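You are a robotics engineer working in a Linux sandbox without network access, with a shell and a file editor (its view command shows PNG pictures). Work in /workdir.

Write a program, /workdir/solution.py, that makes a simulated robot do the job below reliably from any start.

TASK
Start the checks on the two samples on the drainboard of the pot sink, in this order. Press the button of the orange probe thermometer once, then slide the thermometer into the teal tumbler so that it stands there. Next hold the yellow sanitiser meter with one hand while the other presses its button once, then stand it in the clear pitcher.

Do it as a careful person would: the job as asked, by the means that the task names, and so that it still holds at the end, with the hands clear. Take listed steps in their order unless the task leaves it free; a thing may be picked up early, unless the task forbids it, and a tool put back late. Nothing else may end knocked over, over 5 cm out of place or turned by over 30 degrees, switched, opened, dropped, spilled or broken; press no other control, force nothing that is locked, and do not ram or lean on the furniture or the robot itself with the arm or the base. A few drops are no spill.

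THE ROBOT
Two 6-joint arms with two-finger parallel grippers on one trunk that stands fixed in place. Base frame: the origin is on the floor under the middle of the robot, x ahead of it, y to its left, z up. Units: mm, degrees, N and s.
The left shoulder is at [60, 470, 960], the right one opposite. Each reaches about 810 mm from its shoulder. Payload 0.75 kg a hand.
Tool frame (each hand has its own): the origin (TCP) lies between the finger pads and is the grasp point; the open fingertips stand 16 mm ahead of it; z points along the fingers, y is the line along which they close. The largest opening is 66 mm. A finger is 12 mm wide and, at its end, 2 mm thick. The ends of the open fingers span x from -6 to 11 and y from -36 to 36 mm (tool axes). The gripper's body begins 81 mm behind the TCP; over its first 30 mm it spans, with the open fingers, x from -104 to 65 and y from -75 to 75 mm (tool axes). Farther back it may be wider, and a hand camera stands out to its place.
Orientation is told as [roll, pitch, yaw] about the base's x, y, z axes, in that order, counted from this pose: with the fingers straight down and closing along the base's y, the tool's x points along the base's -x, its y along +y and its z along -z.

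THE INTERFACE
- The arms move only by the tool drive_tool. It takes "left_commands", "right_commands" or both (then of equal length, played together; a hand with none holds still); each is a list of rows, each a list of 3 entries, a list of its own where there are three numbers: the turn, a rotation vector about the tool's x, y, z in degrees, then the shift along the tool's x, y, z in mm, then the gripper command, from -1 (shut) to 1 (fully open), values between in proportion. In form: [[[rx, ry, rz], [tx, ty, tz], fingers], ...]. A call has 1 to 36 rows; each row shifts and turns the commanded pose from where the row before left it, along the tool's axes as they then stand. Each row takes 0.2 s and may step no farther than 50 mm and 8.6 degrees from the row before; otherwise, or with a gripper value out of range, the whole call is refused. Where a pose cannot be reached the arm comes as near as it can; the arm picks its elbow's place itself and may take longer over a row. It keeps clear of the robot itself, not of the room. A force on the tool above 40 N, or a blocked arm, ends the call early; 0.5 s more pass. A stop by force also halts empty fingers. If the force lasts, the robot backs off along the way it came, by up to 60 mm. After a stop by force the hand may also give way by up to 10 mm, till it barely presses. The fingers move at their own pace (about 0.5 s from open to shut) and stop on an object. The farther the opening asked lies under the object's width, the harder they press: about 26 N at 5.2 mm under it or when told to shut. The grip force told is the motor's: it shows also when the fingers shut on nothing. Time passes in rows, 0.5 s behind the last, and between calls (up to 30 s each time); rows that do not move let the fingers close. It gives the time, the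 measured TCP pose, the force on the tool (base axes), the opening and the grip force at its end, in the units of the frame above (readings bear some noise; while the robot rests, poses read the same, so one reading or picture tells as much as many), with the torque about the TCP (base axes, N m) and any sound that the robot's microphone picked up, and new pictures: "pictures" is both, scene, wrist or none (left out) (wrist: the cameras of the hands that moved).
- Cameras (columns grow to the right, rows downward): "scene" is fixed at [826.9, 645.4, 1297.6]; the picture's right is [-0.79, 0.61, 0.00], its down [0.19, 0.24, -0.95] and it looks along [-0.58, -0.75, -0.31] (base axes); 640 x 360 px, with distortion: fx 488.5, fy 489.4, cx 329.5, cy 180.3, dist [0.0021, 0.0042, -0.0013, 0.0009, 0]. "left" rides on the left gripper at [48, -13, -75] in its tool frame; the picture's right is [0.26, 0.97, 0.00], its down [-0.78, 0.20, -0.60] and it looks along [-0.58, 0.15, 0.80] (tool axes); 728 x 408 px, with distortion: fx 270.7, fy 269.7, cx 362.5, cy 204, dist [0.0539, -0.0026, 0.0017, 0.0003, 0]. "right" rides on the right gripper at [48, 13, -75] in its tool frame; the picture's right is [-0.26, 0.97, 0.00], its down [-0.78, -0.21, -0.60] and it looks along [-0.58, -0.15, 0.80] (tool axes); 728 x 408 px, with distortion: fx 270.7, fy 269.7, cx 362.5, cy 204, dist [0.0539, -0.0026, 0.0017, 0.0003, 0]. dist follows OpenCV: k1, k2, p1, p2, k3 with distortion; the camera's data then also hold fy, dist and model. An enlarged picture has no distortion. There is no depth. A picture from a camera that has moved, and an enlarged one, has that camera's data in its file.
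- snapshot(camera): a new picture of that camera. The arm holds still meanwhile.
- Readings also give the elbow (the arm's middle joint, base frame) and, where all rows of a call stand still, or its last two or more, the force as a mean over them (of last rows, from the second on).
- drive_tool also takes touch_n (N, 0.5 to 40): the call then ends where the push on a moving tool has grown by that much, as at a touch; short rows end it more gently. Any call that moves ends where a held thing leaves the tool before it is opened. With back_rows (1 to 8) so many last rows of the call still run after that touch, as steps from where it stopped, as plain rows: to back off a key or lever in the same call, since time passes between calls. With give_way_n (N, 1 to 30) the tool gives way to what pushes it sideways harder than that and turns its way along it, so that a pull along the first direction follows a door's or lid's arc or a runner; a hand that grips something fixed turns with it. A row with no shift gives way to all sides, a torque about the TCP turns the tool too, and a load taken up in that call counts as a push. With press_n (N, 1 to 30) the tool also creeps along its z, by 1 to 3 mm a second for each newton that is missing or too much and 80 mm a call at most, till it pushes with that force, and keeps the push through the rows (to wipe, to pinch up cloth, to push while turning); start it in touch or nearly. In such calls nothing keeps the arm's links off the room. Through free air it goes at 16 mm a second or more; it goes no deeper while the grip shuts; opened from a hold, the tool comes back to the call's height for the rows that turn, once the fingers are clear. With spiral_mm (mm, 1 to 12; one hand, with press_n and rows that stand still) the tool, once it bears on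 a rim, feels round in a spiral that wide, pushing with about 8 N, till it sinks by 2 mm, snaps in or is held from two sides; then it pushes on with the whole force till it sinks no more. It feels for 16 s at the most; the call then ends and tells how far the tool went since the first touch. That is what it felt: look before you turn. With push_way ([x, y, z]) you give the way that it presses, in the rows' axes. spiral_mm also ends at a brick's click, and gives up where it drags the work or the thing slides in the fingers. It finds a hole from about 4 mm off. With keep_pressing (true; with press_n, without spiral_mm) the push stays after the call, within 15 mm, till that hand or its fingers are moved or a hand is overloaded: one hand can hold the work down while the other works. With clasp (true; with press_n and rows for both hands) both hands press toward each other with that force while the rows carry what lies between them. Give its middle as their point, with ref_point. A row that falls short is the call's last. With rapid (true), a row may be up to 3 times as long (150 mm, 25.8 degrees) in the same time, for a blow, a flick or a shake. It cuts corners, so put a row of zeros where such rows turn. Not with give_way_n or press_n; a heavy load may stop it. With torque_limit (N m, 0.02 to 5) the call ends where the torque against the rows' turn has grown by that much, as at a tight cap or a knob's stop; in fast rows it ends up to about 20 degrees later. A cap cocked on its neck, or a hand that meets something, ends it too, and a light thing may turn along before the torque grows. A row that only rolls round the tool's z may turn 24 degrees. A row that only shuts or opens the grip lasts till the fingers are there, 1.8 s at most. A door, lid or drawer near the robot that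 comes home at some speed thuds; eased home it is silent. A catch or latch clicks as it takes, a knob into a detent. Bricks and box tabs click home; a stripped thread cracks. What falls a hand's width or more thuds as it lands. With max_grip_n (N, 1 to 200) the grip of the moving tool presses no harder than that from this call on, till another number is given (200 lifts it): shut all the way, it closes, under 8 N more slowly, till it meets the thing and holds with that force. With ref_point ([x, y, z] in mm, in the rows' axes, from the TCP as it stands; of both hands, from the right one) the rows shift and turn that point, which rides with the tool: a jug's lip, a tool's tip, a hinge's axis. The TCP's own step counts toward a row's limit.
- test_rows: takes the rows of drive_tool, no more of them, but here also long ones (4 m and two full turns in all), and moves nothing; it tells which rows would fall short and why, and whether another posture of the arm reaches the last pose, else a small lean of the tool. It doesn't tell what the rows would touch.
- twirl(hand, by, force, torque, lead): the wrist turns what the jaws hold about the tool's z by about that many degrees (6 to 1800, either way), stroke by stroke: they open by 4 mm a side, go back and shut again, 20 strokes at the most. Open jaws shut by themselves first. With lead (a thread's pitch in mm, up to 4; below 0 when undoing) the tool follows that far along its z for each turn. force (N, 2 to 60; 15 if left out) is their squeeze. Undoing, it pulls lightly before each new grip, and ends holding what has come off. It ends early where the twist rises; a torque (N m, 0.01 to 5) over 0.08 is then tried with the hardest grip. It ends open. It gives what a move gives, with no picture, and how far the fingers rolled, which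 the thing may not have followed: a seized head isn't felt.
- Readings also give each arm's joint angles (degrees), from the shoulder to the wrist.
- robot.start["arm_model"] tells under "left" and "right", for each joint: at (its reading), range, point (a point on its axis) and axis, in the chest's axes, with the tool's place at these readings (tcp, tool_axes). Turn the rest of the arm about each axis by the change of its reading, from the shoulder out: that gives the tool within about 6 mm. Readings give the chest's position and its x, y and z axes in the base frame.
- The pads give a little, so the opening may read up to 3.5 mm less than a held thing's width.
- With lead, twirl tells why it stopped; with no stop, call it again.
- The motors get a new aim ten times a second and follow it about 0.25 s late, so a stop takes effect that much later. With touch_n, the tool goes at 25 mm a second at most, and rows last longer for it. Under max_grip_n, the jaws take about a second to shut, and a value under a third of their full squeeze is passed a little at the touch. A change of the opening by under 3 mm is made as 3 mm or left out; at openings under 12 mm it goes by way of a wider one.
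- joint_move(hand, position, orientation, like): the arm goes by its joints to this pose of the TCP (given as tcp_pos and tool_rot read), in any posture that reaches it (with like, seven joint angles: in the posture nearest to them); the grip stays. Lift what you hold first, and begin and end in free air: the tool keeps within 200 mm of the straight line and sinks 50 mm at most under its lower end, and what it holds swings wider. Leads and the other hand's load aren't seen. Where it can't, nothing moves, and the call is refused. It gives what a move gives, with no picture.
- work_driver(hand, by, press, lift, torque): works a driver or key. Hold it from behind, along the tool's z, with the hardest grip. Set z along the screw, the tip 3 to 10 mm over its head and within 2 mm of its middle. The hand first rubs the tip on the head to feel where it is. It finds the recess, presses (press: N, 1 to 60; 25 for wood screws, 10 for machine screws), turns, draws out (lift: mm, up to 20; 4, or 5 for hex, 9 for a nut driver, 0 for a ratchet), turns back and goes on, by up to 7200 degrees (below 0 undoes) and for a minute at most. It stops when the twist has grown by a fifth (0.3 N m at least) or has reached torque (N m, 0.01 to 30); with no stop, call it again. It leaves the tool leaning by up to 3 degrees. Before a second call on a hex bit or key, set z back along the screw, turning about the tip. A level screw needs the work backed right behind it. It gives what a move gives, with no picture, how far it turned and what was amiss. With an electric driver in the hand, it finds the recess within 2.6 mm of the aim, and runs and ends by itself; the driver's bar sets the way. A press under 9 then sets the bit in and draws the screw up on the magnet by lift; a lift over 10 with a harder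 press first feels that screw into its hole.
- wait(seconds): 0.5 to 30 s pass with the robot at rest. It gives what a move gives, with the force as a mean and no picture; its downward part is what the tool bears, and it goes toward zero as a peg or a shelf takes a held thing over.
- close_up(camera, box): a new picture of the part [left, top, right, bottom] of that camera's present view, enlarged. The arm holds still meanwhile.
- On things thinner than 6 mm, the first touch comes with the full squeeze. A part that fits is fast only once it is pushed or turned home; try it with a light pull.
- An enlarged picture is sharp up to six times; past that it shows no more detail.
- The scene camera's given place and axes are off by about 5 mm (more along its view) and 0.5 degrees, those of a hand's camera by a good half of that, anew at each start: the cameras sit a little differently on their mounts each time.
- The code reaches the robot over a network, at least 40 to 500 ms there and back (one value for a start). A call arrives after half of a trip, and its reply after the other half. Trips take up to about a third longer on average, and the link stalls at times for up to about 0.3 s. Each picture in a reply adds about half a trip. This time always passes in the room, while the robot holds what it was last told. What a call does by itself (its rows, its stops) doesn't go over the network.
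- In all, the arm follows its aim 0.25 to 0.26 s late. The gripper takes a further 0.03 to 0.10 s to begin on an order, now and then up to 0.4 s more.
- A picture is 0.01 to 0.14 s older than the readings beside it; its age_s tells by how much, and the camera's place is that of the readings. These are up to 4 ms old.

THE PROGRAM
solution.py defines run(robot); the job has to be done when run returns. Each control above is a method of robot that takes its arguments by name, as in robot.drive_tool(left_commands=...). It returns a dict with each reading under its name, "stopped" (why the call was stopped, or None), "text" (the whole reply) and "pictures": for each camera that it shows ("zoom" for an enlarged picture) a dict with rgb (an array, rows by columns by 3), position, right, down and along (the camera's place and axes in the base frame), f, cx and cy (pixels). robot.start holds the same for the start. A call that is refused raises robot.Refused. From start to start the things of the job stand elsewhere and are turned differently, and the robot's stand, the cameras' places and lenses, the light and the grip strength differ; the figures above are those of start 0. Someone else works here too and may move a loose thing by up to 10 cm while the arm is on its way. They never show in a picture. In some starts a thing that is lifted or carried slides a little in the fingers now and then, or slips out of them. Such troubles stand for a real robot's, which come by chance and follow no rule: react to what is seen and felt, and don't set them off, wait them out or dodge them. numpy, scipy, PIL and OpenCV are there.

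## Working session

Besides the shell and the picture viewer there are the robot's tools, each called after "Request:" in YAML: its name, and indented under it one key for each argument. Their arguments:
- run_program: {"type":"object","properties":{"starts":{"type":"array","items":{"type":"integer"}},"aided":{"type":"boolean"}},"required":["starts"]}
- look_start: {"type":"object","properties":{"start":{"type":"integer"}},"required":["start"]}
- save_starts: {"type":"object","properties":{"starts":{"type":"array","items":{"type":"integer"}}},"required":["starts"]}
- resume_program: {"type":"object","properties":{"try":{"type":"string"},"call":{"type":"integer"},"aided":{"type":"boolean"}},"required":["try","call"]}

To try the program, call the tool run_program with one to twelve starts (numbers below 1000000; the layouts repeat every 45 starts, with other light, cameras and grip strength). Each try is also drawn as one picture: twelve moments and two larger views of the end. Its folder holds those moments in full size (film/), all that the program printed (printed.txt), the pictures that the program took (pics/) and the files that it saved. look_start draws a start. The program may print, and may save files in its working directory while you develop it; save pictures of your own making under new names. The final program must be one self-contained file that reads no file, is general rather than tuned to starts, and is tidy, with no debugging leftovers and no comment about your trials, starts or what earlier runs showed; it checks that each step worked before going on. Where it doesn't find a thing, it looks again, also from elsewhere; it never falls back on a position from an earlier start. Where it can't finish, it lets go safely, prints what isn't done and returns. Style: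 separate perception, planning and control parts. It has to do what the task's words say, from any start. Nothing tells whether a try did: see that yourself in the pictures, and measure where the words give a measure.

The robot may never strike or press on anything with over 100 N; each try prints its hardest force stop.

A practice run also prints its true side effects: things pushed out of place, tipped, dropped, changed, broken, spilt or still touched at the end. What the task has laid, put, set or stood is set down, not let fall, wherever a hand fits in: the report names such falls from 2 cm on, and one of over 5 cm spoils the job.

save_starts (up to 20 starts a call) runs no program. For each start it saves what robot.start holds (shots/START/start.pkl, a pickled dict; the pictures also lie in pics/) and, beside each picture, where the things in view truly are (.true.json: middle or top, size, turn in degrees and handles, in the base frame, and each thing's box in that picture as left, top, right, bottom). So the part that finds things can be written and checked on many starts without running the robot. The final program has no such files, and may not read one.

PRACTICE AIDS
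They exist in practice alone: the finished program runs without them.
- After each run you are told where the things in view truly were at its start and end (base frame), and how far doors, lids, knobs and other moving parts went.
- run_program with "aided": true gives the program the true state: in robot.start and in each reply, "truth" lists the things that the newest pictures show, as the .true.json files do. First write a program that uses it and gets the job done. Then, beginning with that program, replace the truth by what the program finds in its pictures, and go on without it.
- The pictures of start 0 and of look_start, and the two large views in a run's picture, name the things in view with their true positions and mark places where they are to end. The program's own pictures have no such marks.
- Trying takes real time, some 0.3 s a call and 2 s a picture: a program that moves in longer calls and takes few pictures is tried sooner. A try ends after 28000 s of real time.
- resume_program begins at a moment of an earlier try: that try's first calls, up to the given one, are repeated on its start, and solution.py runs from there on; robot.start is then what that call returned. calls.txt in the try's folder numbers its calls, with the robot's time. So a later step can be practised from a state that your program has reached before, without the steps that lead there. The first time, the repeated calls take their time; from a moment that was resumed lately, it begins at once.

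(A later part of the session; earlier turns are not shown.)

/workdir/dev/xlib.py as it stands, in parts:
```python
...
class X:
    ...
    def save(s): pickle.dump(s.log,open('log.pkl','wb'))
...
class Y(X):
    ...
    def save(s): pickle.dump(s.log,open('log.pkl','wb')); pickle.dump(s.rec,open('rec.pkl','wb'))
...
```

View /workdir/runs/027_start30/film.png

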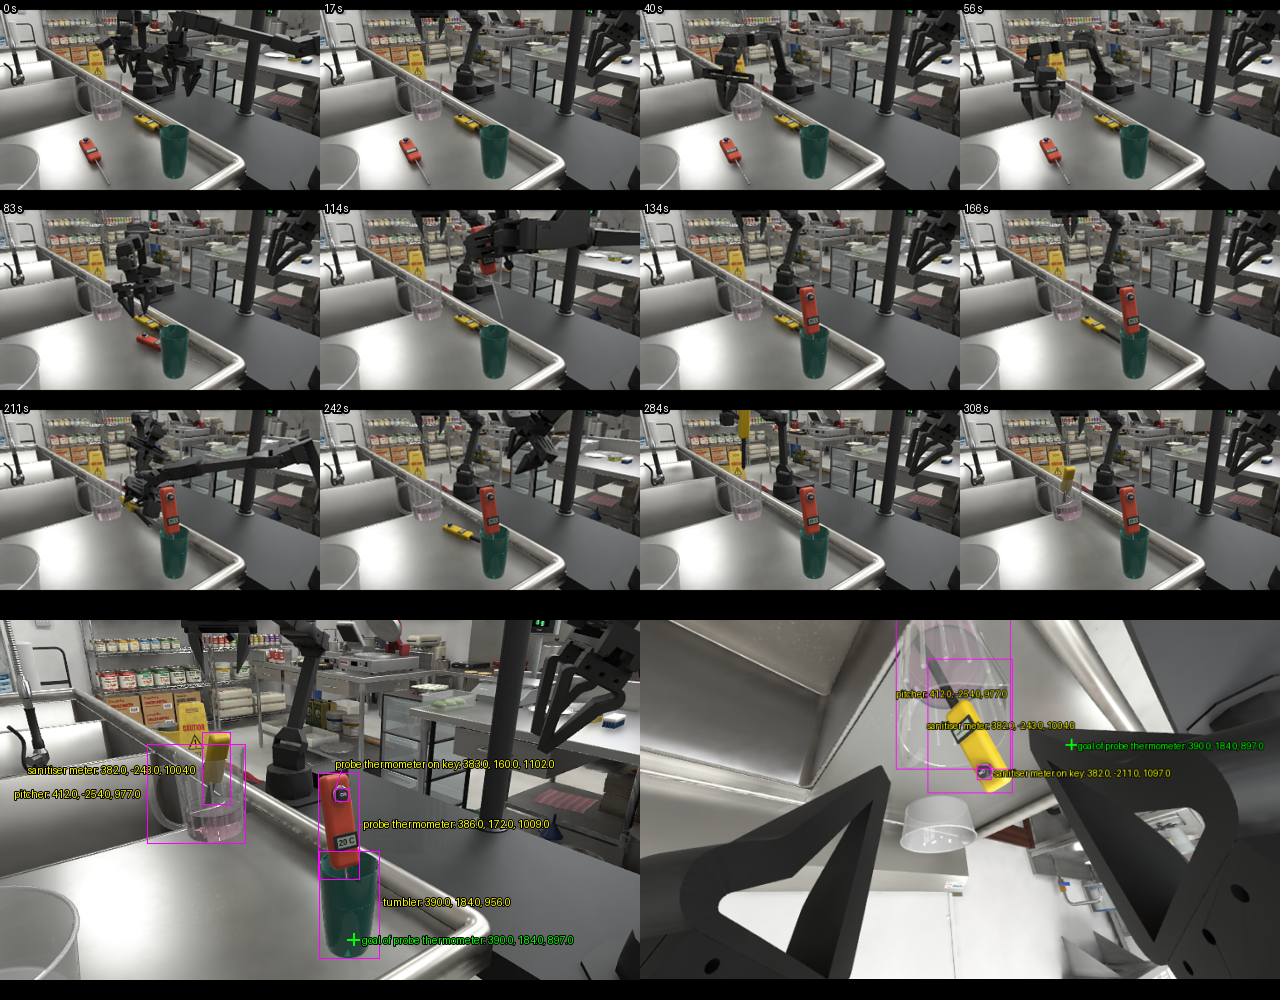

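```bash
cd /workdir/dev && for s in 19 22 23; do echo == $s; awk '/\] press thermometer/{c++} c>=1' ../runs/027_start$s/dev.txt | awk '/\] stand/{exit} {print}' | grep -v "park\|locate\|travel\|tumbler\|pitcher\|see scene meter\|next_step" | cut -c1-150 | grep -v "drive . [0-9][0-9] "; done
```

```text
== 19
[14 16] press thermometer
[14 16]   choose left 0.9 tip[35.1 -4.  25.3] b-8 s19 w62 A
[14 16]   choose left 0.9 tip[35.1 -4.  25.3] b-8 s19 w62 A
[15 28]   drive l 2 [ 289.2  349.7 1208.8] q [ 16 -26  90  16  97 -35] F 4 w 2.1   
[17 34]   see left thermometer True  (q0.96 d[13 -1  6  3  1  0] ok) err [-2.8 -4.8 -0. ] [-3.2 -4.8 -0. ]
[18 36]   drive l 3 [ 551.5  137.  1032.1] q [ 38  33  52 -12  72  -5] F 28 w 2.1   
[18 36]   settled 1.0 [-0.8  0.  -0.4  0.  -0.   0. ]
[19 38]   drive l 7 [556.4 137.5 982.9] q [ 38  34  60 -13  63  -2] F 6 w 2.1   
[19 38]   settled 0.4 [-0.  -0.3  0.3  0.1  0.1  0.1]
[20 38]   see left thermometer True  (q0.91 d[0 0 1 1 0 0] ok) err [-1.8 -4.8 -0. ] [-2.2 -4.8 -0. ]
[21 41]   drive l 5 [574.3 135.9 954.2] q [ 37  38  57 -13  61  -3] F 24 w 2.1   
[21 41]   settled 0.8 [-0.1  0.5 -0.6  0.  -0.1 -0. ]
[22 42]   drive l 2 [575.  136.4 946.7] q [ 37  38  58 -13  60  -3] F 7 w 2.1   
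[23 44]   drive l 2 [572.7 134.6 941.7] q [ 37  38  59 -13  59  -2] F 13 w 2.1   
[24 45]   drive l 2 [575.9 136.9 944. ] q [ 37  38  58 -14  59  -2] F 24 w 2.1   
[25 47]   drive l 2 [574.6 136.8 939.2] q [ 37  38  59 -13  58  -2] F 9 w 2.1   
[26 48]   drive l 2 [573.2 135.5 935.9] q [ 37  39  59 -13  58  -2] F 5 w 2.1   
[27 50]   drive l 2 [574.7 138.1 934.3] q [ 36  39  60 -14  58  -2] F 11 w 2.1   
[28 51]   drive l 2 [574.2 137.1 933.2] q [ 37  39  60 -14  58  -2] F 21 w 2.1   
[29 52]   drive l 2 [575.5 134.4 933.1] q [ 37  39  60 -14  57  -2] F 8 w 2.1   
[30 54]   drive l 6 [575.2 134.8 960.5] q [ 37  38  56 -13  61  -3] F 9 w 2.1   
[31 58] TROUBLE the thermometer's button did not click
[33 65]   drive l 2 [ 286.2  348.3 1212.3] q [ 13 -26  89  19  98 -34] F 7 w 65.5   
[34 65]   see scene thermometer True  (q0.79 d[ 0  0 -4 -1  0  0] ok) (q0.79 d[ 0  0 -4 -1  0  0] ok) err [-2.  -5.7 -0. ] [-2.5 -5.6 -0. ]
[34 65] press thermometer
[34 65]   choose left 1.7 tip[33.  -3.5 25.3] b8 s19 w37 A
[34 65]   choose left 1.7 tip[33.  -3.5 25.3] b8 s19 w37 A
[35 68]   drive l 2 [ 285.9  348.3 1212.4] q [ 13 -26  89  19  98 -34] F 6 w 2.5   
[37 74]   see left thermometer True  (q0.92 d[-1  0  0  2  0  0] ok) err [-0.8 -5.6 -0. ] [-1.5 -5.5  0. ]
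[37 74]   settled 3.2 [-0.7  1.2 -2.8 -0.5  0.1  0.2]
[38 77]   drive l 7 [613.  174.7 987. ] q [ 26  38  52   7  62 -44] F 8 w 2.5   
[38 77]   settled 1.4 [-0.5 -1.3  0.1  0.3 -0.   0.2]
[39 77]   see left thermometer True  (q0.90 d[0 1 0 3 0 0] ok) err [-0.2 -5.6  0. ] [-0.9 -5.6  0. ]
[40 80]   drive l 5 [629.  167.4 956. ] q [ 26  44  48   7  61 -44] F 27 w 2.5   
[40 80]   settled 1.0 [ 0.9  0.5  0.1 -0.1 -0.  -0.3]
[41 81]   drive l 2 [629.7 166.9 948.8] q [ 26  44  48   6  60 -44] F 7 w 2.5   
[42 83]   drive l 2 [629.3 166.8 945.9] q [ 26  44  49   6  59 -44] F 34 w 2.5   
[43 84]   drive l 2 [629.1 166.7 946.2] q [ 26  44  49   7  59 -44] F 32 w 2.5   
[44 85]   drive l 2 [628.9 166.7 945.6] q [ 26  44  50   7  59 -44] F 34 w 2.5   
[45 87]   drive l 2 [628.8 166.6 945.6] q [ 26  43  50   7  58 -44] F 34 w 2.5   
[46 88]   drive l 2 [629.  166.  940.9] q [ 26  43  51   7  57 -44] F 23 w 2.3 click  
[47 90]   drive l 3 [628.2 167.8 957.7] q [ 26  44  47   7  61 -44] F 27 w 2.5   
[50 101]   drive l 2 [ 285.7  347.3 1213.3] q [ 13 -26  89  20  99 -33] F 14 w 65.7   
[51 101]   see scene thermometer True  (q0.77 d[-5  0 -3 -1  0  0] ok) err [-1.2 -4.6  0. ] [-0.9 -4.6  0. ]
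== 22
[14 15] press thermometer
[14 15]   choose left 0.7 tip[36.9  3.4 25.3] b-16 s-10 w-74 B
[14 15]   choose left 0.7 tip[36.9  3.4 25.3] b-16 s-10 w-74 B
[15 23]   drive l 2 [ 288.   350.5 1208.4] q [ 16 -26  90  16  97 -35] F 8 w 2.9   
[17 28]   see left thermometer True  (q0.96 d[-1 -2  4 -2  0  0] ok) err [ 5.6 -2.1  0. ] [ 5.  -1.8 -0.1]
[17 28]   settled 4.4 [ 2.5  0.3  3.6 -0.4 -0.   1.1]
[18 31]   drive l 7 [497.   98.8 987.3] q [ 44  26  72 -12  55  38] F 7 w 2.9   
[18 31]   settled 0.5 [ 0.4 -0.3 -0.2 -0.1  0.1 -0.2]
[19 31]   see left thermometer True  (q0.87 d[ 0 -1  0 -1  0  0] ok) err [ 5.5 -2.   0. ] [ 4.9 -1.7 -0.1]
[20 32]   drive l 5 [511.   90.3 957.1] q [ 43  30  71 -11  51  38] F 21 w 2.9   
[20 32]   settled 1.1 [ 0.5 -0.5 -0.8  0.3 -0.1  0.2]
[21 33]   drive l 2 [512.5  90.7 950.7] q [ 43  30  72 -12  50  38] F 9 w 2.9   
[22 34]   drive l 2 [512.8  90.5 947.3] q [ 43  31  72 -12  50  39] F 8 w 2.9   
[23 35]   drive l 2 [512.1  91.  945.2] q [ 43  31  72 -12  50  38] F 9 w 2.9   
[24 36]   drive l 2 [511.1  90.1 941.9] q [ 43  31  72 -12  50  39] F 5 w 2.9   
[25 37]   drive l 2 [511.1  90.  940.1] q [ 43  31  72 -12  50  38] F 6 w 2.9   
[26 38]   drive l 2 [511.8  90.2 939.1] q [ 43  31  73 -12  49  38] F 7 w 2.9   
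[27 40]   drive l 2 [512.7  90.9 938.3] q [ 43  31  73 -12  49  38] F 9 w 2.9   
[28 41]   drive l 2 [511.8  89.7 934.6] q [ 43  31  74 -12  48  39] F 5 w 2.9   
[29 42]   drive l 6 [511.1  90.5 962.5] q [ 43  30  70 -12  52  38] F 11 w 2.9   
[30 45] TROUBLE the thermometer's button did not click
[32 52]   drive l 2 [ 287.9  355.1 1206.7] q [ 16 -26  89  14  98 -37] F 11 w 66.0   
[33 52]   see scene thermometer True  (q0.80 d[ 0  0 -8  2  0  0] ok) (q0.80 d[ 0  0 -8  2  0  0] ok) err [ 5.4 -4.6 -0. ] [ 4.6 -5.1 -0. ]
[33 52] press thermometer
[33 52]   choose left 0.9 tip[37.1  3.5 25.3] b-22 s19 w69 A
[33 52]   choose left 0.9 tip[37.1  3.5 25.3] b-22 s19 w69 A
[34 55]   drive l 2 [ 287.7  355.2 1206.5] q [ 16 -26  89  14  98 -37] F 8 w 1.1   
[36 64]   drive l 3 [ 464.7   27.3 1031.1] q [  50   31   56   -9   64 -128] F 26 w 1.1   
[37 64]   see left thermometer True  (q0.96 d[-4 -1  1  0  0  0] ok) err [ 5.3 -2.4  0. ] [ 5.1 -2.9  0. ]
[37 64]   settled 4.1 [-1.   3.3  2.3 -0.2  0.6 -0.3]
[38 66]   drive l 7 [467.7  26.6 984.2] q [  50   32   63   -9   57 -128] F 8 w 1.1   
[38 66]   settled 1.7 [-0.9  1.4 -0.1 -0.1  0.  -0. ]
[39 66]   see left thermometer True  (q0.97 d[ 0 -1  0  1  0  0] ok) err [ 4.7 -2.1  0. ] [ 4.5 -2.5  0. ]
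[40 68]   drive l 5 [482.3  17.6 953.4] q [  50   36   61  -10   55 -128] F 25 w 1.1   
[40 68]   settled 1.5 [ 1.3 -0.5  0.3  0.4  0.   0. ]
[41 69]   drive l 2 [481.   17.1 944.1] q [  50   37   63  -10   52 -127] F 9 w 1.1   
[42 70]   drive l 2 [480.   16.4 943. ] q [  50   37   63  -10   52 -127] F 5 w 1.1   
[43 71]   drive l 2 [480.   16.2 942.1] q [  50   37   63  -10   52 -128] F 12 w 0.9   
[44 72]   drive l 2 [480.   16.7 940.8] q [  50   37   63  -10   52 -127] F 8 w 0.8   
[45 73]   drive l 2 [482.1  17.9 940.9] q [  49   37   63  -10   52 -127] F 12 w 0.9   
[46 74]   drive l 2 [483.   17.2 940.1] q [  49   37   63  -10   51 -127] F 9 w 1.1 click  
[47 75]   drive l 4 [480.9  17.5 957. ] q [  50   36   61   -9   54 -128] F 9 w 1.1   
[50 87]   drive l 3 [ 288.3  353.3 1208.6] q [ 16 -26  89  14  98 -38] F 15 w 1.1   
[51 89]   drive l 2 [ 287.8  353.7 1207.7] q [ 16 -26  89  14  98 -38] F 11 w 65.8   
[52 89]   see scene thermometer True  (q0.73 d[11 -3 -6  2  0  1] ok) err [ 2.7 -3.1  0. ] [ 3.5 -2.5  0. ]
== 23
[14 14] press thermometer
[14 14]   choose right 3.6 tip[ 33.7 -27.1  -2.7] b45 s16 w-53 A-90
[14 14]   choose right 3.6 tip[ 33.7 -27.1  -2.7] b45 s16 w-53 A-90
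[15 21]   drive r 2 [ 287.8 -351.3 1207. ] q [ 16 -27  90  16  97 -35] F 3 w 3.1   
[17 30]   drive r 4 [ 526.7 -153.4 1032.8] q [17 33 65 60 78 47] F 20 w 3.1   
[18 30]   see right thermometer True  (q0.96 d[-8  4 -1  0  1  1] ok) err [  9.1 -18.7   0. ] [ 10.4 -18.8  -0. ]
[18 30]   settled 5.1 [ 3.1 -4.   0.   0.4 -0.5  0.9]
[19 32]   drive r 7 [ 532.7 -146.1  985.9] q [17 37 68 62 75 40] F 5 w 3.1   
[19 32]   settled 2.4 [-1.9 -1.3 -0.4  0.3  0.2  0.1]
[20 32]   see right thermometer True  (q0.96 d[ 0 -2 -4  1  1  0] ok) err [  6.7 -19.4   0. ] [  8.3 -19.8  -0. ]
[21 34]   drive r 5 [ 524.4 -115.1  962.8] q [21 38 70 63 69 38] F 6 w 3.1   
[21 34]   settled 1.6 [ 0.3 -1.4  0.6  0.2 -0.2 -0.2]
[22 35]   drive r 2 [ 525.2 -115.1  956.1] q [21 39 70 64 68 38] F 6 w 3.1   
[23 36]   drive r 2 [ 526.5 -115.1  955.7] q [21 39 70 64 68 38] F 19 w 3.1   
[24 37]   drive r 2 [ 524.9 -115.4  951.5] q [21 39 70 64 68 38] F 5 w 3.1   
[25 38]   drive r 2 [ 527.  -114.6  951.4] q [21 40 70 64 68 37] F 18 w 3.1   
[26 39]   drive r 2 [ 525.4 -115.7  945.1] q [21 40 71 64 68 36] F 7 w 3.1   
[27 40]   drive r 2 [ 527.2 -114.8  948.6] q [21 40 70 64 68 37] F 19 w 3.1   
[28 41]   drive r 2 [ 525.  -115.5  942.9] q [21 40 71 64 68 36] F 6 w 3.1   
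[29 42]   drive r 2 [ 527.9 -114.6  942.7] q [21 40 70 64 68 36] F 9 w 3.1   
[30 44]   drive r 5 [ 525.2 -115.8  970.4] q [21 38 69 63 69 39] F 8 w 3.1   
[31 47] TROUBLE the thermometer's button did not click
[33 56]   drive r 1 [ 286.1 -334.6 1215.9] q [ 16 -26  90  21  96 -37] F 11 w 3.1   
[34 57]   drive r 2 [ 286.1 -334.9 1215.5] q [ 16 -26  90  20  96 -37] F 12 w 65.8   
[35 57]   see scene thermometer True  (q0.87 d[ 0  0 -5  0 -1  0] ok) (q0.87 d[ 0  0 -5  0 -1  0] ok) err [  8.4 -21.3   0. ] [ 10.7 -23.1  -0. ]
[35 57] press thermometer
[35 57]   choose right 2.1 tip[31.8  1.8 24.9] b30 s26 w-49 A
[35 57]   choose right 2.1 tip[31.8  1.8 24.9] b30 s26 w-49 A
[36 59]   drive r 2 [ 285.7 -335.1 1215.4] q [ 16 -26  90  20  96 -37] F 5 w 1.4   
[38 65]   see right thermometer True  (q0.94 d[ 1  0 -3 -1  0  0] ok) err [  9.2 -21.5  -0. ] [ 11.1 -23.1  -0. ]
[38 65]   settled 3.9 [ 2.9  2.8  0.6  0.3 -0.3 -0. ]
[39 67]   drive r 7 [562.6 -90.7 986.6] q [33 37 54 15 59 38] F 8 w 1.4   
[40 68]   drive r 2 [562.3 -93.7 992.1] q [33 37 54 15 60 38] F 14 w 1.4   
[40 68]   settled 1.7 [-0.1 -1.5 -0.7  0.1  0.2  0.1]
[41 68]   see right thermometer True  (q0.91 d[0 0 1 0 0 0] ok) err [  9.2 -21.5  -0. ] [ 11.1 -23.   -0. ]
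[42 70]   drive r 6 [574.3 -78.8 965.2] q [34 42 50 14 58 39] F 24 w 1.4   
[43 71]   drive r 2 [573.4 -78.1 959.4] q [34 42 51 15 57 39] F 16 w 1.4   
[44 72]   drive r 2 [573.7 -77.8 963.3] q [34 42 50 15 58 38] F 12 w 1.4   
[45 73]   drive r 2 [573.8 -79.3 956.6] q [34 42 51 15 57 38] F 7 w 1.4   
[45 73]   settled 5.7 [ 2.3 -2.2  4.7  0.2  0.3 -0. ]
[46 74]   drive r 2 [575.  -79.4 954.8] q [33 42 51 15 57 38] F 7 w 1.4   
[47 75]   drive r 2 [574.6 -78.3 952.1] q [34 42 52 15 56 38] F 7 w 1.4   
[48 76]   drive r 2 [575.4 -79.8 950.2] q [33 42 52 15 56 38] F 10 w 1.1   
[49 77]   drive r 2 [575.5 -80.  947.3] q [33 42 53 15 55 38] F 13 w 1.1 click  
[50 79]   drive r 4 [575.  -78.9 972.3] q [34 42 49 14 59 39] F 8 w 1.4   
[53 89]   drive r 2 [ 285.2 -331.4 1217.6] q [ 16 -26  89  20  96 -37] F 11 w 65.8   
[54 89]   see scene thermometer True  (q0.87 d[ 4  5 -3 -1  0  0] ok) err [  9.2 -22.5  -0. ] [ 10.1 -23.   -0. ]
```

```bash
cd /workdir/dev && cat src/c_world.py
```

```text
# --- What is known ---

def given_pose(picture):
    axes = np.c_[picture["right"], picture["down"], picture["along"]]
    return pose(Rotation.from_matrix(axes).as_matrix(), picture["position"])


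class World:
    """A Kalman filter over the scene camera's error, each arm's joint offsets, the play that is
    left at each hand, and the things' poses. A held thing's pose is kept in its hand's frame."""

    PARTS = ("scene", "left joints", "right joints", "left", "right") + THINGS
    SCENE_SPREAD = (5, 5, 8, 0.5, 0.5, 0.5)
    JOINT_SPREAD = (2, 1.5, 2, 5, 2.5, 3)
    PLAY_SPREAD = np.array([2, 2, 2, 1, 1, 1.0])
    RESTING_SPREAD = (150, 150, 0.3, 0.3, 0.3, 60)
    LAID_SPREAD = (8, 8, 0.3, 0.3, 0.3, 6)
    LOOSE_SPREAD = (10, 14, 14, 25, 7, 7)
    HELD_SPREAD = (8, 1, 6, 4, 12, 3)
    SURPRISE = 25.0

    def __init__(self, start):
        self.scene_pose = given_pose(start["pictures"]["scene"])
        self.mounts = {hand: camera_mount(hand) for hand in SIDE}
        self.readings, self.openings, self.anchors, self.holders = {}, {}, {}, {}
        self.handle_scores = np.zeros(len(HANDLE_YAWS))
        self.flat, self.doubted = set(), set()
        self.board = shift(250, 450, BOARD_Z)
        self.tub = place(self.board, (540, -200, 0))
        self.state = np.zeros(6 * len(self.PARTS))
        self.covariance = np.zeros((len(self.state),) * 2)
        self.restart("scene", self.SCENE_SPREAD)
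        for hand in SIDE:
            self.restart(f"{hand} joints", self.JOINT_SPREAD)
            self.restart(hand, self.PLAY_SPREAD)
        self.note(start)

    def part(self, name):
        first = 6 * self.PARTS.index(name)
        return slice(first, first + 6)

    def restart(self, name, spread, kept=0.0):
        """Forget one part of the state, all but the share kept."""
        part = self.part(name)
        self.state[part] *= kept
        self.covariance[part] *= kept
        self.covariance[:, part] *= kept
        self.covariance[part, part] += np.diag(np.square(spread)) * (1 - kept ** 2)

    def note(self, reply):
        """Take in the readings of a reply."""
        for hand in SIDE:
            reading = np.delete(np.array(reply[f"{hand}_joint angles"], float), 2)
            travel = length(reading - self.readings.get(hand, reading))
            self.restart(hand, self.PLAY_SPREAD, kept=np.exp(-travel / 120))
            self.readings[hand], self.openings[hand] = reading, reply[f"{hand}_gripper_width"]

    def put(self, thing, T, spread=LOOSE_SPREAD, holder=None):
        self.holders[thing] = holder
        self.anchors[thing] = inverse(self.tool(holder)) @ T if holder else T
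        self.flat.discard(thing)
        self.restart(thing, spread)

    def put_in_hand(self, thing, T, hand):
        self.put(thing, T, self.HELD_SPREAD, hand)

    def put_on_board(self, thing, T, spread=RESTING_SPREAD):
        """Vessels rest flat on the board, and so do instruments that have their face up."""
        if isinstance(thing, Vessel):
            T = shift(T[X, 3], T[Y, 3], BOARD_Z)
        elif T[Z, Z] > 0.8:
            T = shift(T[X, 3], T[Y, 3], BOARD_Z + BODY[Z]) @ turn(Z, heading(T))
        else:
            self.put(thing, T)
            return
        if thing is PITCHER:
            self.handle_scores[:] = 0
        self.put(thing, T, spread)
        self.flat.add(thing)

    def drop(self, thing):
        del self.anchors[thing], self.holders[thing]

    def stands(self, thing):
        """Whether an instrument is on end, with no hand on it."""
        return not self.holders[thing] and self.pose(thing)[Z, X] > 0.7

    def missing(self):
        return [thing for thing in THINGS if thing not in self.anchors or thing in self.doubted]

    def inset(self, points):
        """How far points lie inside the board's rims and the sink's edge."""
        x, y, _ = np.moveaxis(carry(inverse(self.board), points), -1, 0)
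        return np.min([x, -y, y + BOARD_WIDTH], 0)

    def angles(self, hand):
        return self.readings[hand] + self.state[self.part(f"{hand} joints")]

    def solve(self, hand, tools):
        return joint_angles(hand, tools @ inverse(nudge(np.eye(4), self.state[self.part(hand)])))

    def tool(self, hand, step=0.0):
        state = self.state + step
        q = self.readings[hand] + state[self.part(f"{hand} joints")]
        return nudge(tool_pose(hand, q), state[self.part(hand)])

    def camera(self, name, step=0.0):
        if name in SIDE:
            return self.tool(name, step) @ self.mounts[name]
        return nudge(self.scene_pose, (self.state + step)[self.part(name)])

    def pose(self, thing, step=0.0):
        T = nudge(self.anchors[thing], (self.state + step)[self.part(thing)])
        return self.tool(self.holders[thing], step) @ T if self.holders[thing] else T

    def load(self, hand):
        return next((thing for thing, holder in self.holders.items() if holder == hand), None)

    def grasp(self, thing):
        """The holding tool's pose in the thing's frame."""
        return inverse(self.pose(thing)) @ self.tool(self.holders[thing])

    def handle_yaws(self, lead):
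        """The ways in which the pitcher's handle may point: those within lead of the likeliest."""
        return HANDLE_YAWS[self.handle_scores >= self.handle_scores.max() - lead]

    def _misses(self, camera, thing, seen, step):
        """How a pose in a camera's frame differs from what the state foretells."""
        misses = offset(self.camera(camera, step) @ seen, self.pose(thing, step))
        return misses[:5] if isinstance(thing, Vessel) else misses

    def guesses(self, camera, thing, count=800):
        """Poses at which this camera may see the thing, the likeliest first."""
        T = self.pose(thing)
        seen = inverse(self.camera(camera)) @ T
        slopes = jacobian(lambda step: self._misses(camera, thing, seen, step), len(self.state))
        spread = slopes @ self.covariance @ slopes.T + np.eye(len(slopes))
        steps = np.random.default_rng(0).multivariate_normal(np.zeros(len(slopes)), spread, count)
        steps = np.pad(steps, ((0, 0), (0, 6 - len(slopes)))) * np.linspace(0, 1.7, count)[:, None] ** 0.5
        return T @ pose(Rotation.from_rotvec(steps[:, 3:], degrees=True).as_matrix(), steps[:, :3])

    def observe(self, camera, thing, sighting, check_only=False):
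        """Take in a sighting unless it conflicts with the state, and say whether it agrees."""
        seen, step = inverse(self.camera(camera)) @ sighting.pose, np.zeros(len(self.state))
        for _ in range(2):
            slopes = jacobian(lambda more: self._misses(camera, thing, seen, step + more), len(step))
            misses = self._misses(camera, thing, seen, step) - slopes @ step
            noise = sighting.covariance[:len(misses), :len(misses)]
            weights = np.linalg.inv(slopes @ self.covariance @ slopes.T + noise)
            gain = self.covariance @ slopes.T @ weights
            step = -gain @ misses
        agrees = misses @ weights @ misses < self.SURPRISE
        if agrees and not check_only:
            keep = np.eye(len(step)) - gain @ slopes
            self.state += step
            self.covariance = keep @ self.covariance @ keep.T + gain @ noise @ gain.T
        return agrees


class Eyes:
    """Takes pictures and brings the world up to date with them."""

    def __init__(self, robot, world):
        self.robot, self.world = robot, world
        self.pictures = {}
        self.mount_support = dict.fromkeys(SIDE, 0.4)

    def look(self, camera, things=THINGS, check_only=False):
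        """Take a picture; return those of the things that it shows."""
        picture = self.pictures[camera] = self.robot.snapshot(camera=camera)["pictures"][camera]
        if camera in SIDE:
            self._check_mount(camera, picture)
        view = View(picture, np.eye(4))
        return {thing for thing in things if self._find(camera, view, thing, check_only)}

    def magnify(self, thing):
        """Look at a thing whose place is roughly known in an enlarged scene picture."""
        whole = View(self.pictures["scene"], self.world.camera("scene"))
        middle = place(self.world.pose(thing)) + UP * (thing.height / 2 if isinstance(thing, Vessel) else 0)
        half = np.minimum(np.array([16 / 9, 1]) * (125 if thing is PITCHER else 95) * whole.scale(middle),
                          whole.size / 2)
        centre = np.clip(whole.pixels(middle), half, whole.size - half)
        box = [int(edge) for edge in np.r_[centre - half, centre + half]]
        picture = self.robot.close_up(camera="scene", box=box)["pictures"]["zoom"]
        return self._find("scene", View(picture, np.eye(4)), thing, False)

    def overlook(self):
        """Look with all three cameras, and find the board round the things and the tub."""
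        world = self.world
        for camera in ("left", "right", "scene"):
            self.look(camera)
        views = [self._view(camera, View(picture, np.eye(4))) for camera, picture in self.pictures.items()]
        footprints = np.concatenate([carry(world.pose(thing), thing.footprint) for thing in THINGS])
        world.board = find_board(views, footprints)
        world.tub = find_tub(views, world.board, footprints)

    def _check_mount(self, hand, picture):
        if self.world.openings[hand] > MAX_OPENING - 0.5 and self.mount_support[hand] < 0.8:
            moved, support = fit_camera_shift(View(picture, camera_mount(hand)), hand)
            if support > self.mount_support[hand] and length(moved) < 12:
                self.mount_support[hand] = support
                self.world.mounts[hand] = shift(*moved) @ camera_mount(hand)

    def _view(self, camera, view, thing=None):
        """Place the view, and mark in it what the arms and the things in front of this one hide."""
        world = self.world
        view.pose, view.hidden[:] = world.camera(camera), 0
        far = view.depth(place(world.pose(thing))) if thing in world.anchors else np.inf
        for hand in SIDE:
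            if hand == camera:
                view.hide_fingers(world.tool(hand), world.openings[hand])
            else:
                centres, radii = arm_balls(hand, world.angles(hand), world.openings[hand])
                nearer = view.depth(centres) < far + 15
                view.hide_balls(centres[nearer], radii[nearer] + 2)
        for other in world.anchors.keys() - {thing, PITCHER}:
            if view.depth(place(world.pose(other))) < far + 60 * isinstance(thing, Vessel):
                for shape in other.shapes:
                    view.hide_hull(carry(world.pose(other), shape.points))
        return view

    def _find(self, camera, view, thing, check_only):
        """Fit the thing where it is expected. If it isn't there, find where it has gone."""
        world, sighting, fresh = self.world, None, not check_only
        self._view(camera, view, thing)
        if thing in world.anchors:
            spread = FIT_SPREAD * ((1, 1, 1, 0.4, 0.4, 0.05) if isinstance(thing, Vessel) else 1)
            sighting = best_fit(view, thing, world.guesses(camera, thing), spread)
        if not (sighting and world.observe(camera, thing, sighting, check_only)):
            fresh = True
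            if not self._find_anew(camera, view, thing, sighting):
                return False
        world.doubted.discard(thing)
        if thing is PITCHER and fresh:
            world.handle_scores += handle_scores(self._view(camera, view, thing), world.pose(thing))
        return True

    def _find_anew(self, camera, view, thing, nearby):
        """Give up a thing's old pose if the picture clearly shows it in another."""
        world, holder = self.world, self.world.holders.get(thing)
        missing = thing in world.missing()
        sure = 0.0 if missing else 0.4 if thing is PITCHER else 0.6
        if clearest([nearby], sure) and thing not in world.flat:
            world.put(thing, nearby.pose, world.HELD_SPREAD if holder else world.LOOSE_SPREAD, holder)
            return world.observe(camera, thing, nearby)
        if holder:
            return False
        sighting = clearest([nearby, find_on_board(view, thing)], sure)
        lost = missing and isinstance(thing, Instrument)
        if lost and not clearest([sighting], 0.75):
            sighting = self._find_astray(view, thing, sighting.quality + 0.1 if sighting else 0) or sighting
        if not sighting:
            return False
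        trial = deepcopy(world)
        trial.put_on_board(thing, sighting.pose)
        if trial.observe(camera, thing, sighting):
            world.put_on_board(thing, sighting.pose)
        elif lost and sighting.quality > 0.6:
            world.put(thing, sighting.pose)
        else:
            return False
        return world.observe(camera, thing, sighting)

    def _find_astray(self, view, thing, least):
        """Search for an instrument that has rolled over or stands in a vessel."""
        vessels = self.world.anchors.keys() & {TUMBLER, PITCHER}
        sightings = [find_in_vessel(view, thing, vessel, self.world.pose(vessel)) for vessel in vessels]
        return clearest(sightings + [find_on_board(view, thing, (90, 180, 270))], max(least, 0.55))
```

```bash
cd /workdir/dev && cat show.py | head -40 && python3 show.py 027_start21 108 && cp m.png m1.png && python3 show.py 027_start22 112 && cp m.png m2.png && python3 -c "
from PIL import Image
a,b=Image.open('m1.png'),Image.open('m2.png');print(a.size,b.size)
c=Image.new('RGB',(max(a.width,b.width),a.height+b.height));c.paste(a,(0,0));c.paste(b,(0,a.height));c.save('m.png')"
```

```text
"""show.py RUN N... : recorded pictures with the model's outline (after the fit) -> dev/m.png"""
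from rec import *
import cv2
run, ns = sys.argv[1], [int(a) for a in sys.argv[2:]]
R = recs(run); ims = []
for n in ns:
    rs = [r for r in R if r['n'] == n]; r = rs[-1]; i = R.index(r)
    w = world(r, 'after'); v = S.View(r['pic'], w.camera(r['cam'])); im = r['pic']['rgb'].copy()
    for th in w.anchors:
        for sh in th.shapes:
            P = S.carry(w.pose(th), sh.points)
            if v.depth(P).min() > 5: cv2.polylines(im, [cv2.convexHull(v.pixels(P).clip(-3000, 3000).astype(np.int32))], True, (0, 255, 0), 1)
    cv2.putText(im, f"{n} {r['cam']} {r['found']}", (5, 20), 0, 0.6, (0, 0, 255), 2)
    ims.append(cv2.resize(im, (728, 408)))
while len(ims) % 2: ims.append(np.zeros_like(ims[0]))
cv2.imwrite('/workdir/dev/m.png', np.vstack([np.hstack(ims[i:i + 2]) for i in range(0, len(ims), 2)])[..., ::-1])
(1456, 408) (1456, 408)
```

View /workdir/dev/m.png

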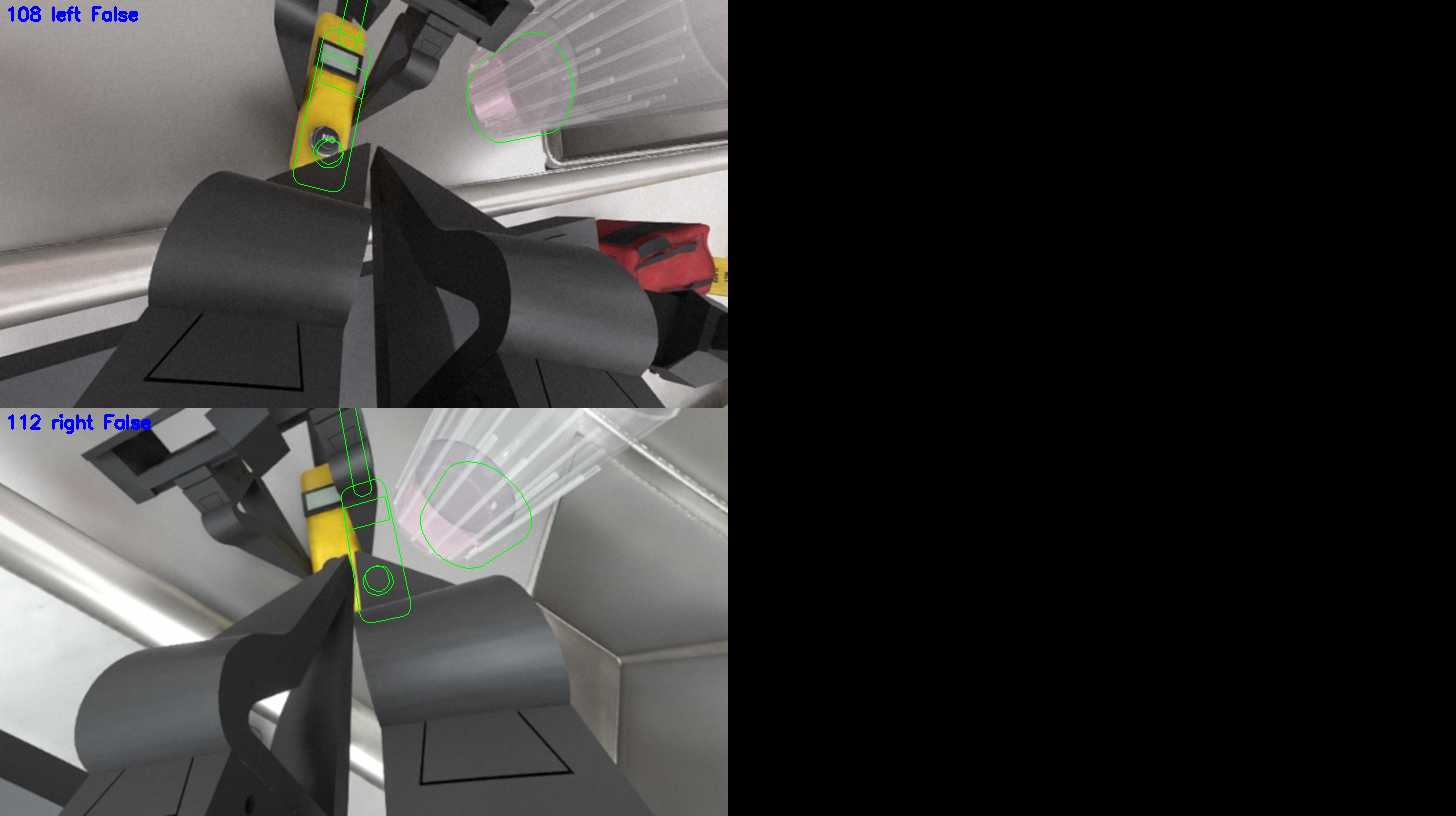

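```bash
cd /workdir/dev && cat rec.py && sed -n 1,260p src/b_see.py
```

```text
"""helpers: load the current sources as module S, and recorded worlds"""
import glob, pickle, types, sys, numpy as np
np.set_printoptions(precision=1, suppress=True, linewidth=200)
S = types.ModuleType('S'); sys.modules['S'] = S
exec(compile(''.join(open(f).read() for f in sorted(glob.glob('/workdir/dev/src/[a-f]_*.py'))), 'S', 'exec'), S.__dict__)
BY = {t.name: t for t in S.THINGS}
def recs(run): return pickle.load(open(f'/workdir/runs/{run}/rec.pkl', 'rb'))
def world(r, key='world'):
    d = pickle.loads(r[key]); w = S.World.__new__(S.World)
    d['anchors'] = {BY[k]: v for k, v in d['anchors'].items()}; d['holders'] = {BY[k]: v for k, v in d['holders'].items()}
    d.setdefault('doubted', [])
    for k in list(d):
        if isinstance(d[k], list) and all(isinstance(n, str) for n in d[k]): d[k] = {BY[n] for n in d[k]}
    w.__dict__.update(d); return w
import json
def start(s): return pickle.load(open(f'/workdir/shots/{s}/start.pkl', 'rb'))
def truth_poses(ts):
    T = {t['name']: t for t in ts}; o = {}
    for th, n, k in ((S.THERMOMETER, 'probe thermometer', 57.5), (S.METER, 'sanitiser meter', 61.5)):
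        if n in T and n + ' on key' in T:
            d = np.subtract(T[n + ' on key']['centre'], T[n]['centre']); o[th] = S.shift(*T[n]['centre']) @ S.turn(2, np.degrees(np.arctan2(d[1], d[0]))) @ S.shift(k)
    if 'tumbler' in T: o[S.TUMBLER] = S.shift(*T['tumbler']['centre'][:2], S.BOARD_Z)
    if 'pitcher' in T: o[S.PITCHER] = S.shift(*T['pitcher']['centre'][:2], S.BOARD_Z) @ S.turn(2, T['pitcher']['yaw']) @ S.shift(-32)
    return o
def start_truth(s):
    o = truth_poses(sum((json.load(open(f'/workdir/shots/{s}/pics/000_{c}.true.json'))['things'] for c in ('scene', 'left', 'right')), []))
    o.setdefault(S.PITCHER, S.shift(380, -130, S.BOARD_Z)); return o
_D = {}
def surveyed(s):
    """world, views by camera, true poses"""
    if not _D: _D.update(pickle.load(open('/workdir/dev/survey.pkl', 'rb')))
    d = _D[s]; w = world(d); vs = {c: S.View(p, w.camera(c)) for c, p in d['pics'].items()}
    vs['zoom'] = S.View(d['zoom'], w.camera('scene') @ d['aim'])
    for c in S.SIDE:
        for h in S.finger_hulls(66): vs[c].hide_hull(S.carry(w.tool(c), h))
    return w, vs, {BY[k]: T for k, T in d['truth'].items()}
# ======================================================================================
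# Perception
# ======================================================================================

SEARCH_AREA = np.array([(180.0, -620.0), (820.0, 520.0)])
HANDLE_YAWS = np.arange(0.0, 360, 5)
FIT_SPREAD = np.array([30, 30, 30, 15, 15, 15.0])
COLOUR_LEVEL = {"orange": 35.0, "yellow": 35.0, "teal": 10.0, "pink": 2.2}


class View:
    """A picture with its lens, its camera's pose and a mask of what the robot hides."""

    def __init__(self, picture, camera_pose):
        self.rgb, self.pose = picture["rgb"], camera_pose
        self.focal = np.array([picture["f"], picture.get("fy", picture["f"])])
        self.centre = np.array([picture["cx"], picture["cy"]])
        self.distortion = np.array(picture.get("dist", np.zeros(5)), float)
        self.size = np.array(self.rgb.shape[1::-1])
        self.hidden = np.zeros(self.rgb.shape[:2], np.uint8)
        self._colours = {}

    def depth(self, points):
        return (points - place(self.pose)) @ self.pose[:3, Z]

    def scale(self, point):
        """Pixels per mm at a point."""
        return self.focal[0] / max(self.depth(point), 20.0)

    def pixels(self, points):
        local = (points - place(self.pose)) @ self.pose[:3, :3]
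        plain = local[..., :2] / np.maximum(local[..., Z:], 5.0)
        x, y = np.moveaxis(plain.clip(-1.6, 1.6), -1, 0)
        k1, k2, p1, p2, _ = self.distortion
        r2 = x * x + y * y
        radial = k1 * r2 + k2 * r2 * r2
        bent = np.stack([x * radial + 2 * p1 * x * y + p2 * (r2 + 2 * x * x),
                         y * radial + 2 * p2 * x * y + p1 * (r2 + 2 * y * y)], -1)
        return (plain + bent) * self.focal + self.centre

    def rays(self, pixels):
        plain = (np.asarray(pixels, float).reshape(-1, 1, 2) - self.centre) / self.focal
        plain = cv2.undistortPoints(plain, np.eye(3), self.distortion).reshape(-1, 2)
        return np.c_[plain, np.ones(len(plain))] @ self.pose[:3, :3].T

    def on_level(self, pixels, z):
        """Where the rays through the pixels meet the height z (far off if they never do)."""
        rays, origin = self.rays(pixels), place(self.pose)
        return origin + rays * ((z - origin[Z]) / np.minimum(rays[:, Z], -1e-3))[:, None]

    def sample(self, image, pixels):
        flat = np.asarray(pixels, np.float32).reshape(-1, 2)
        padded = np.resize(flat, (len(flat) // 1000 + 1, 1000, 2))
        values = cv2.remap(image, padded, None, cv2.INTER_LINEAR, borderMode=cv2.BORDER_REPLICATE)
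        return values.ravel()[:len(flat)].reshape(np.shape(pixels)[:-1])

    def shows(self, pixels):
        framed = ((pixels > 2) & (pixels < self.size - 3)).all(-1)
        return framed & (self.sample(self.hidden, pixels) == 0)

    def paint(self, mask, points, value=1):
        corners = np.clip(self.pixels(points), -30000, 30000).astype(np.float32)
        cv2.fillConvexPoly(mask, np.round(cv2.convexHull(corners) * 8).astype(np.int32), value, shift=3)

    def hide_hull(self, points):
        if self.depth(points).max() > 10:
            self.paint(self.hidden, points)

    def hide_fingers(self, tool, opening):
        for hull in finger_hulls(opening):
            self.hide_hull(carry(tool, hull))

    def hide_balls(self, centres, radii):
        rim = ring(1, 0, count=12) @ self.pose[:3, :3].T
        for centre, radius in zip(centres, radii):
            if self.depth(centre) > radius:
                self.hide_hull(centre + rim * radius)

    @cached_property
    def balanced(self):
        """The picture with its colour cast taken out; the steel around is taken as grey."""
        image = cv2.GaussianBlur(self.rgb.astype(np.float32), (0, 0), 0.8)
        some = image[::4, ::4].reshape(-1, 3)
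        tint = some / (some.mean(1, keepdims=True) + 1e-3)
        greyish = (some.mean(1) > 50) & (some.max(1) < 248) & (abs(tint - 1).max(1) < 0.2)
        return image / np.median(tint[greyish], 0) if greyish.sum() > 50 else image

    @cached_property
    def lightness(self):
        return np.log(self.balanced.max(2) + 20)

    def colour(self, name):
        """How strong a colour is at each pixel, and a mask of the pixels that have it."""
        if name not in self._colours:
            image = cv2.GaussianBlur(self.balanced, (0, 0), 1.2) if name == "pink" else self.balanced
            r, g, b = cv2.split(image)
            if name == "orange":
                strength = r - g
                member = (strength > 0.25 * r) & (abs(g - b) < 0.6 * strength)
            elif name == "yellow":
                strength = np.minimum(r, 1.15 * g) - b
                member = (strength > 0.3 * g) & (r > 0.9 * g) & (g - b > r - g)
            elif name == "teal":
                strength = np.minimum(g - r, 0.3 * g)
                member = (strength > 0.15 * g) & (b > r + 0.3 * strength) & (b < g + 0.4 * strength)
            else:
                tint = 100 * np.minimum((r + b) / 2 - g, 2.5 * (b - g)) / (g + 20)
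                member = (tint < 20) & (r < 1.45 * g) & (g > 45)
                strength = np.clip(tint, 0, 5) * member
            self._colours[name] = strength, (member & (strength > COLOUR_LEVEL[name])).astype(np.uint8)
        return self._colours[name]


@dataclass
class Sighting:
    """A thing's pose as one picture shows it; the covariance is in the thing's own axes."""
    pose: np.ndarray
    covariance: np.ndarray
    quality: float


def clearest(sightings, least=0.0):
    """The best of the sightings, if any is better than least."""
    return max((s for s in sightings if s and s.quality > least), key=lambda s: s.quality, default=None)


# --- Fitting a model's outlines to the edges in a picture ---

def outline(view, thing, T):
    """Model points on the thing's colour edges, and normals that point out of the colour."""
    images = [view.pixels(carry(T, s.points)).astype(np.float32) for s in thing.shapes]
    orders = [cv2.convexHull(image, returnPoints=False).ravel() for image in images]
    hulls = [image[order] for image, order in zip(images, orders)]
    face_shown = place(inverse(T), place(view.pose))[Z] > BODY[Z] + 5
    points, normals = [], []
    for index, (shape, order, hull) in enumerate(zip(thing.shapes, orders, hulls)):
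        if shape.colour == 0 or (shape.colour < 0 and not face_shown):
            continue
        sides = np.roll(hull, -1, 0) - hull
        ends = np.cumsum(length(sides) + 1e-6)
        along = np.linspace(0, ends[-1], shape.samples, endpoint=False)
        side = np.searchsorted(ends, along, side="right")
        share = (1 - (ends[side] - along) / (length(sides[side]) + 1e-6))[:, None]
        pixels = hull[side] + share * sides[side]
        keep = np.ones(len(pixels), bool)
        for other, other_hull in enumerate(hulls):
            if other != index:
                inside = np.array([cv2.pointPolygonTest(other_hull, (float(u), float(v)), True)
                                   for u, v in pixels])
                keep &= inside > 2.5 if other == 0 else inside < -1.5
        corners = shape.points[order]
        points.append((corners[side] * (1 - share) + np.roll(corners, -1, 0)[side] * share)[keep])
        normal = sides[side][:, ::-1] * (1, -1) * shape.colour
        normals.append((normal / (length(normal)[:, None] + 1e-6))[keep])
    return np.concatenate(points), np.concatenate(normals)


def find_edges(view, image, pixels, normals, reach):
    """The place and size of the steepest fall of the image along each normal, within reach."""
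    steps = np.arange(-np.ceil(reach) - 1.5, np.ceil(reach) + 1.6, 0.5)
    values = view.sample(image, pixels[:, None] + steps[:, None] * normals[:, None])
    fall, steps = values[:, :-6] - values[:, 6:], steps[3:-3]
    best = np.clip((fall * (1 - 0.3 * (steps / steps[-1]) ** 2)).argmax(1), 1, len(steps) - 2)
    before, peak, after = (fall[np.arange(len(fall)), best + k] for k in (-1, 0, 1))
    fraction = np.clip((before - after) / np.minimum(before - 2 * peak + after, -1e-6), -2, 2) / 4
    return pixels + (steps[best] + fraction)[:, None] * normals, peak


def robust_step(misses, slopes, tolerance, prior_miss, prior_spread):
    """One reweighted least-squares step, and the information matrix that goes with it."""
    weights = 1 / (1 + (misses / tolerance) ** 2) / (3 * max(tolerance, 0.5)) ** 2
    information = slopes.T * weights @ slopes + np.diag(1 / prior_spread ** 2)
    pull = slopes.T @ (weights * misses) + prior_miss / prior_spread ** 2
    return -np.linalg.solve(information, pull), information


def overlap(view, thing, T):
    """How well the model's coloured area and the picture's agree, from 0 to 1."""
    member = view.colour(thing.colour)[1] > 0
    model = np.zeros_like(view.hidden)
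    view.paint(model, carry(T, thing.shapes[0].points))
    margin = 2 * int(5 * view.scale(place(T))) + 3
    near = cv2.dilate(model, np.ones((margin, margin), np.uint8)) > 0
    if place(inverse(T), place(view.pose))[Z] > BODY[Z]:
        for shape in thing.shapes:
            if shape.colour < 0:
                view.paint(model, carry(T, shape.points), 0)
    known = near & (member | (view.hidden == 0))
    return (known & member & (model > 0)).sum() / max((known & (member | (model > 0))).sum(), 1)


def fit_pose(view, thing, start, spread):
    """Refine a pose, known to within spread, on the picture's colour edges."""
    strength, member = view.colour(thing.colour)
    T, scale = start, view.scale(place(start))
    blur = 2.0 if thing is PITCHER else 1.0
    for reach in (10, 7, 4, 3, 2, 2):
        points, normals = outline(view, thing, T)
        pixels = view.pixels(carry(T, points))
        shown = view.shows(pixels) & view.shows(pixels + 2 * normals)
        if shown.sum() < 25:
            return None
        points, normals, pixels = points[shown], normals[shown], pixels[shown]
        edges, fall = find_edges(view, strength, pixels, normals, max(3, blur * reach * scale))
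        good = fall > max(0.25 * np.percentile(fall, 80), 0.2 * COLOUR_LEVEL[thing.colour])
        good &= view.shows(edges + 2 * normals)
        if good.sum() < 20:
            return None
        tolerance = blur * max(0.5, reach * scale / 5)

        def misses(step):
            return ((view.pixels(carry(nudge(T, step), points[good])) - edges[good]) * normals[good]).sum(1)

        for _ in range(2):
            step, information = robust_step(misses(np.zeros(6)), jacobian(misses, 6), tolerance,
                                            offset(start, T), spread)
            T = nudge(T, step)
    support = (abs(misses(np.zeros(6))) < 2.5 * tolerance).sum() / len(points)
    return Sighting(T, np.linalg.inv(information) + model_doubt(view, thing, T),
                    support * overlap(view, thing, T))


def model_doubt(view, thing, T):
    """The part of a fit's covariance that comes from the model and not from the pixels."""
    sight = place(inverse(T), place(view.pose))
    range_share, across, angle = {PITCHER: (0.06, 2.5, 8.0), TUMBLER: (0.02, 1.0, 2.5)}.get(
        thing, (0.008, 0.5, 1.2))
    pixel = 1 / view.scale(place(T))
    covariance = np.diag(np.repeat([np.hypot(across, pixel / 2), np.hypot(angle, pixel)], 3) ** 2)
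    covariance[:3, :3] += np.outer(sight, sight) * (range_share ** 2 + (0.012 * pixel) ** 2)
    return covariance


def fit_camera_shift(view, hand):
    """How far a hand's camera sits off its given mount, from the outline of the open fingers.
    The view's pose is that mount in the tool frame."""
    lines = finger_outlines(hand)
    share = np.linspace(0.12, 0.88, 8)[:, None, None, None]
    points = (lines[:, :-1] + share * np.diff(lines, axis=1)).reshape(-1, 3)
    ahead = (lines[:, :-1] + (share + 0.02) * np.diff(lines, axis=1)).reshape(-1, 3)
    normals = (view.pixels(ahead) - view.pixels(points))[:, ::-1] * (1, -1)
    normals /= length(normals)[:, None]
    moved = np.zeros(3)
    for reach in (24, 16, 10, 6, 3, 3):
        edges, fall = find_edges(view, -view.lightness, view.pixels(points - moved), normals, reach)
        good = fall > 0.25

        def misses(step):
            return ((view.pixels(points[good] - moved - step) - edges[good]) * normals[good]).sum(1)

        for _ in range(3):
            moved = moved + robust_step(misses(np.zeros(3)), jacobian(misses, 3), reach / 5,
                                        moved, np.full(3, 20.0))[0]
    return moved, (abs(misses(np.zeros(3))) < 1).sum() / len(points)


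# --- Searching ---

def coloured_at(view, thing, poses, points):
    """For each pose, the share of the model points that show the thing's colour; a hidden
```

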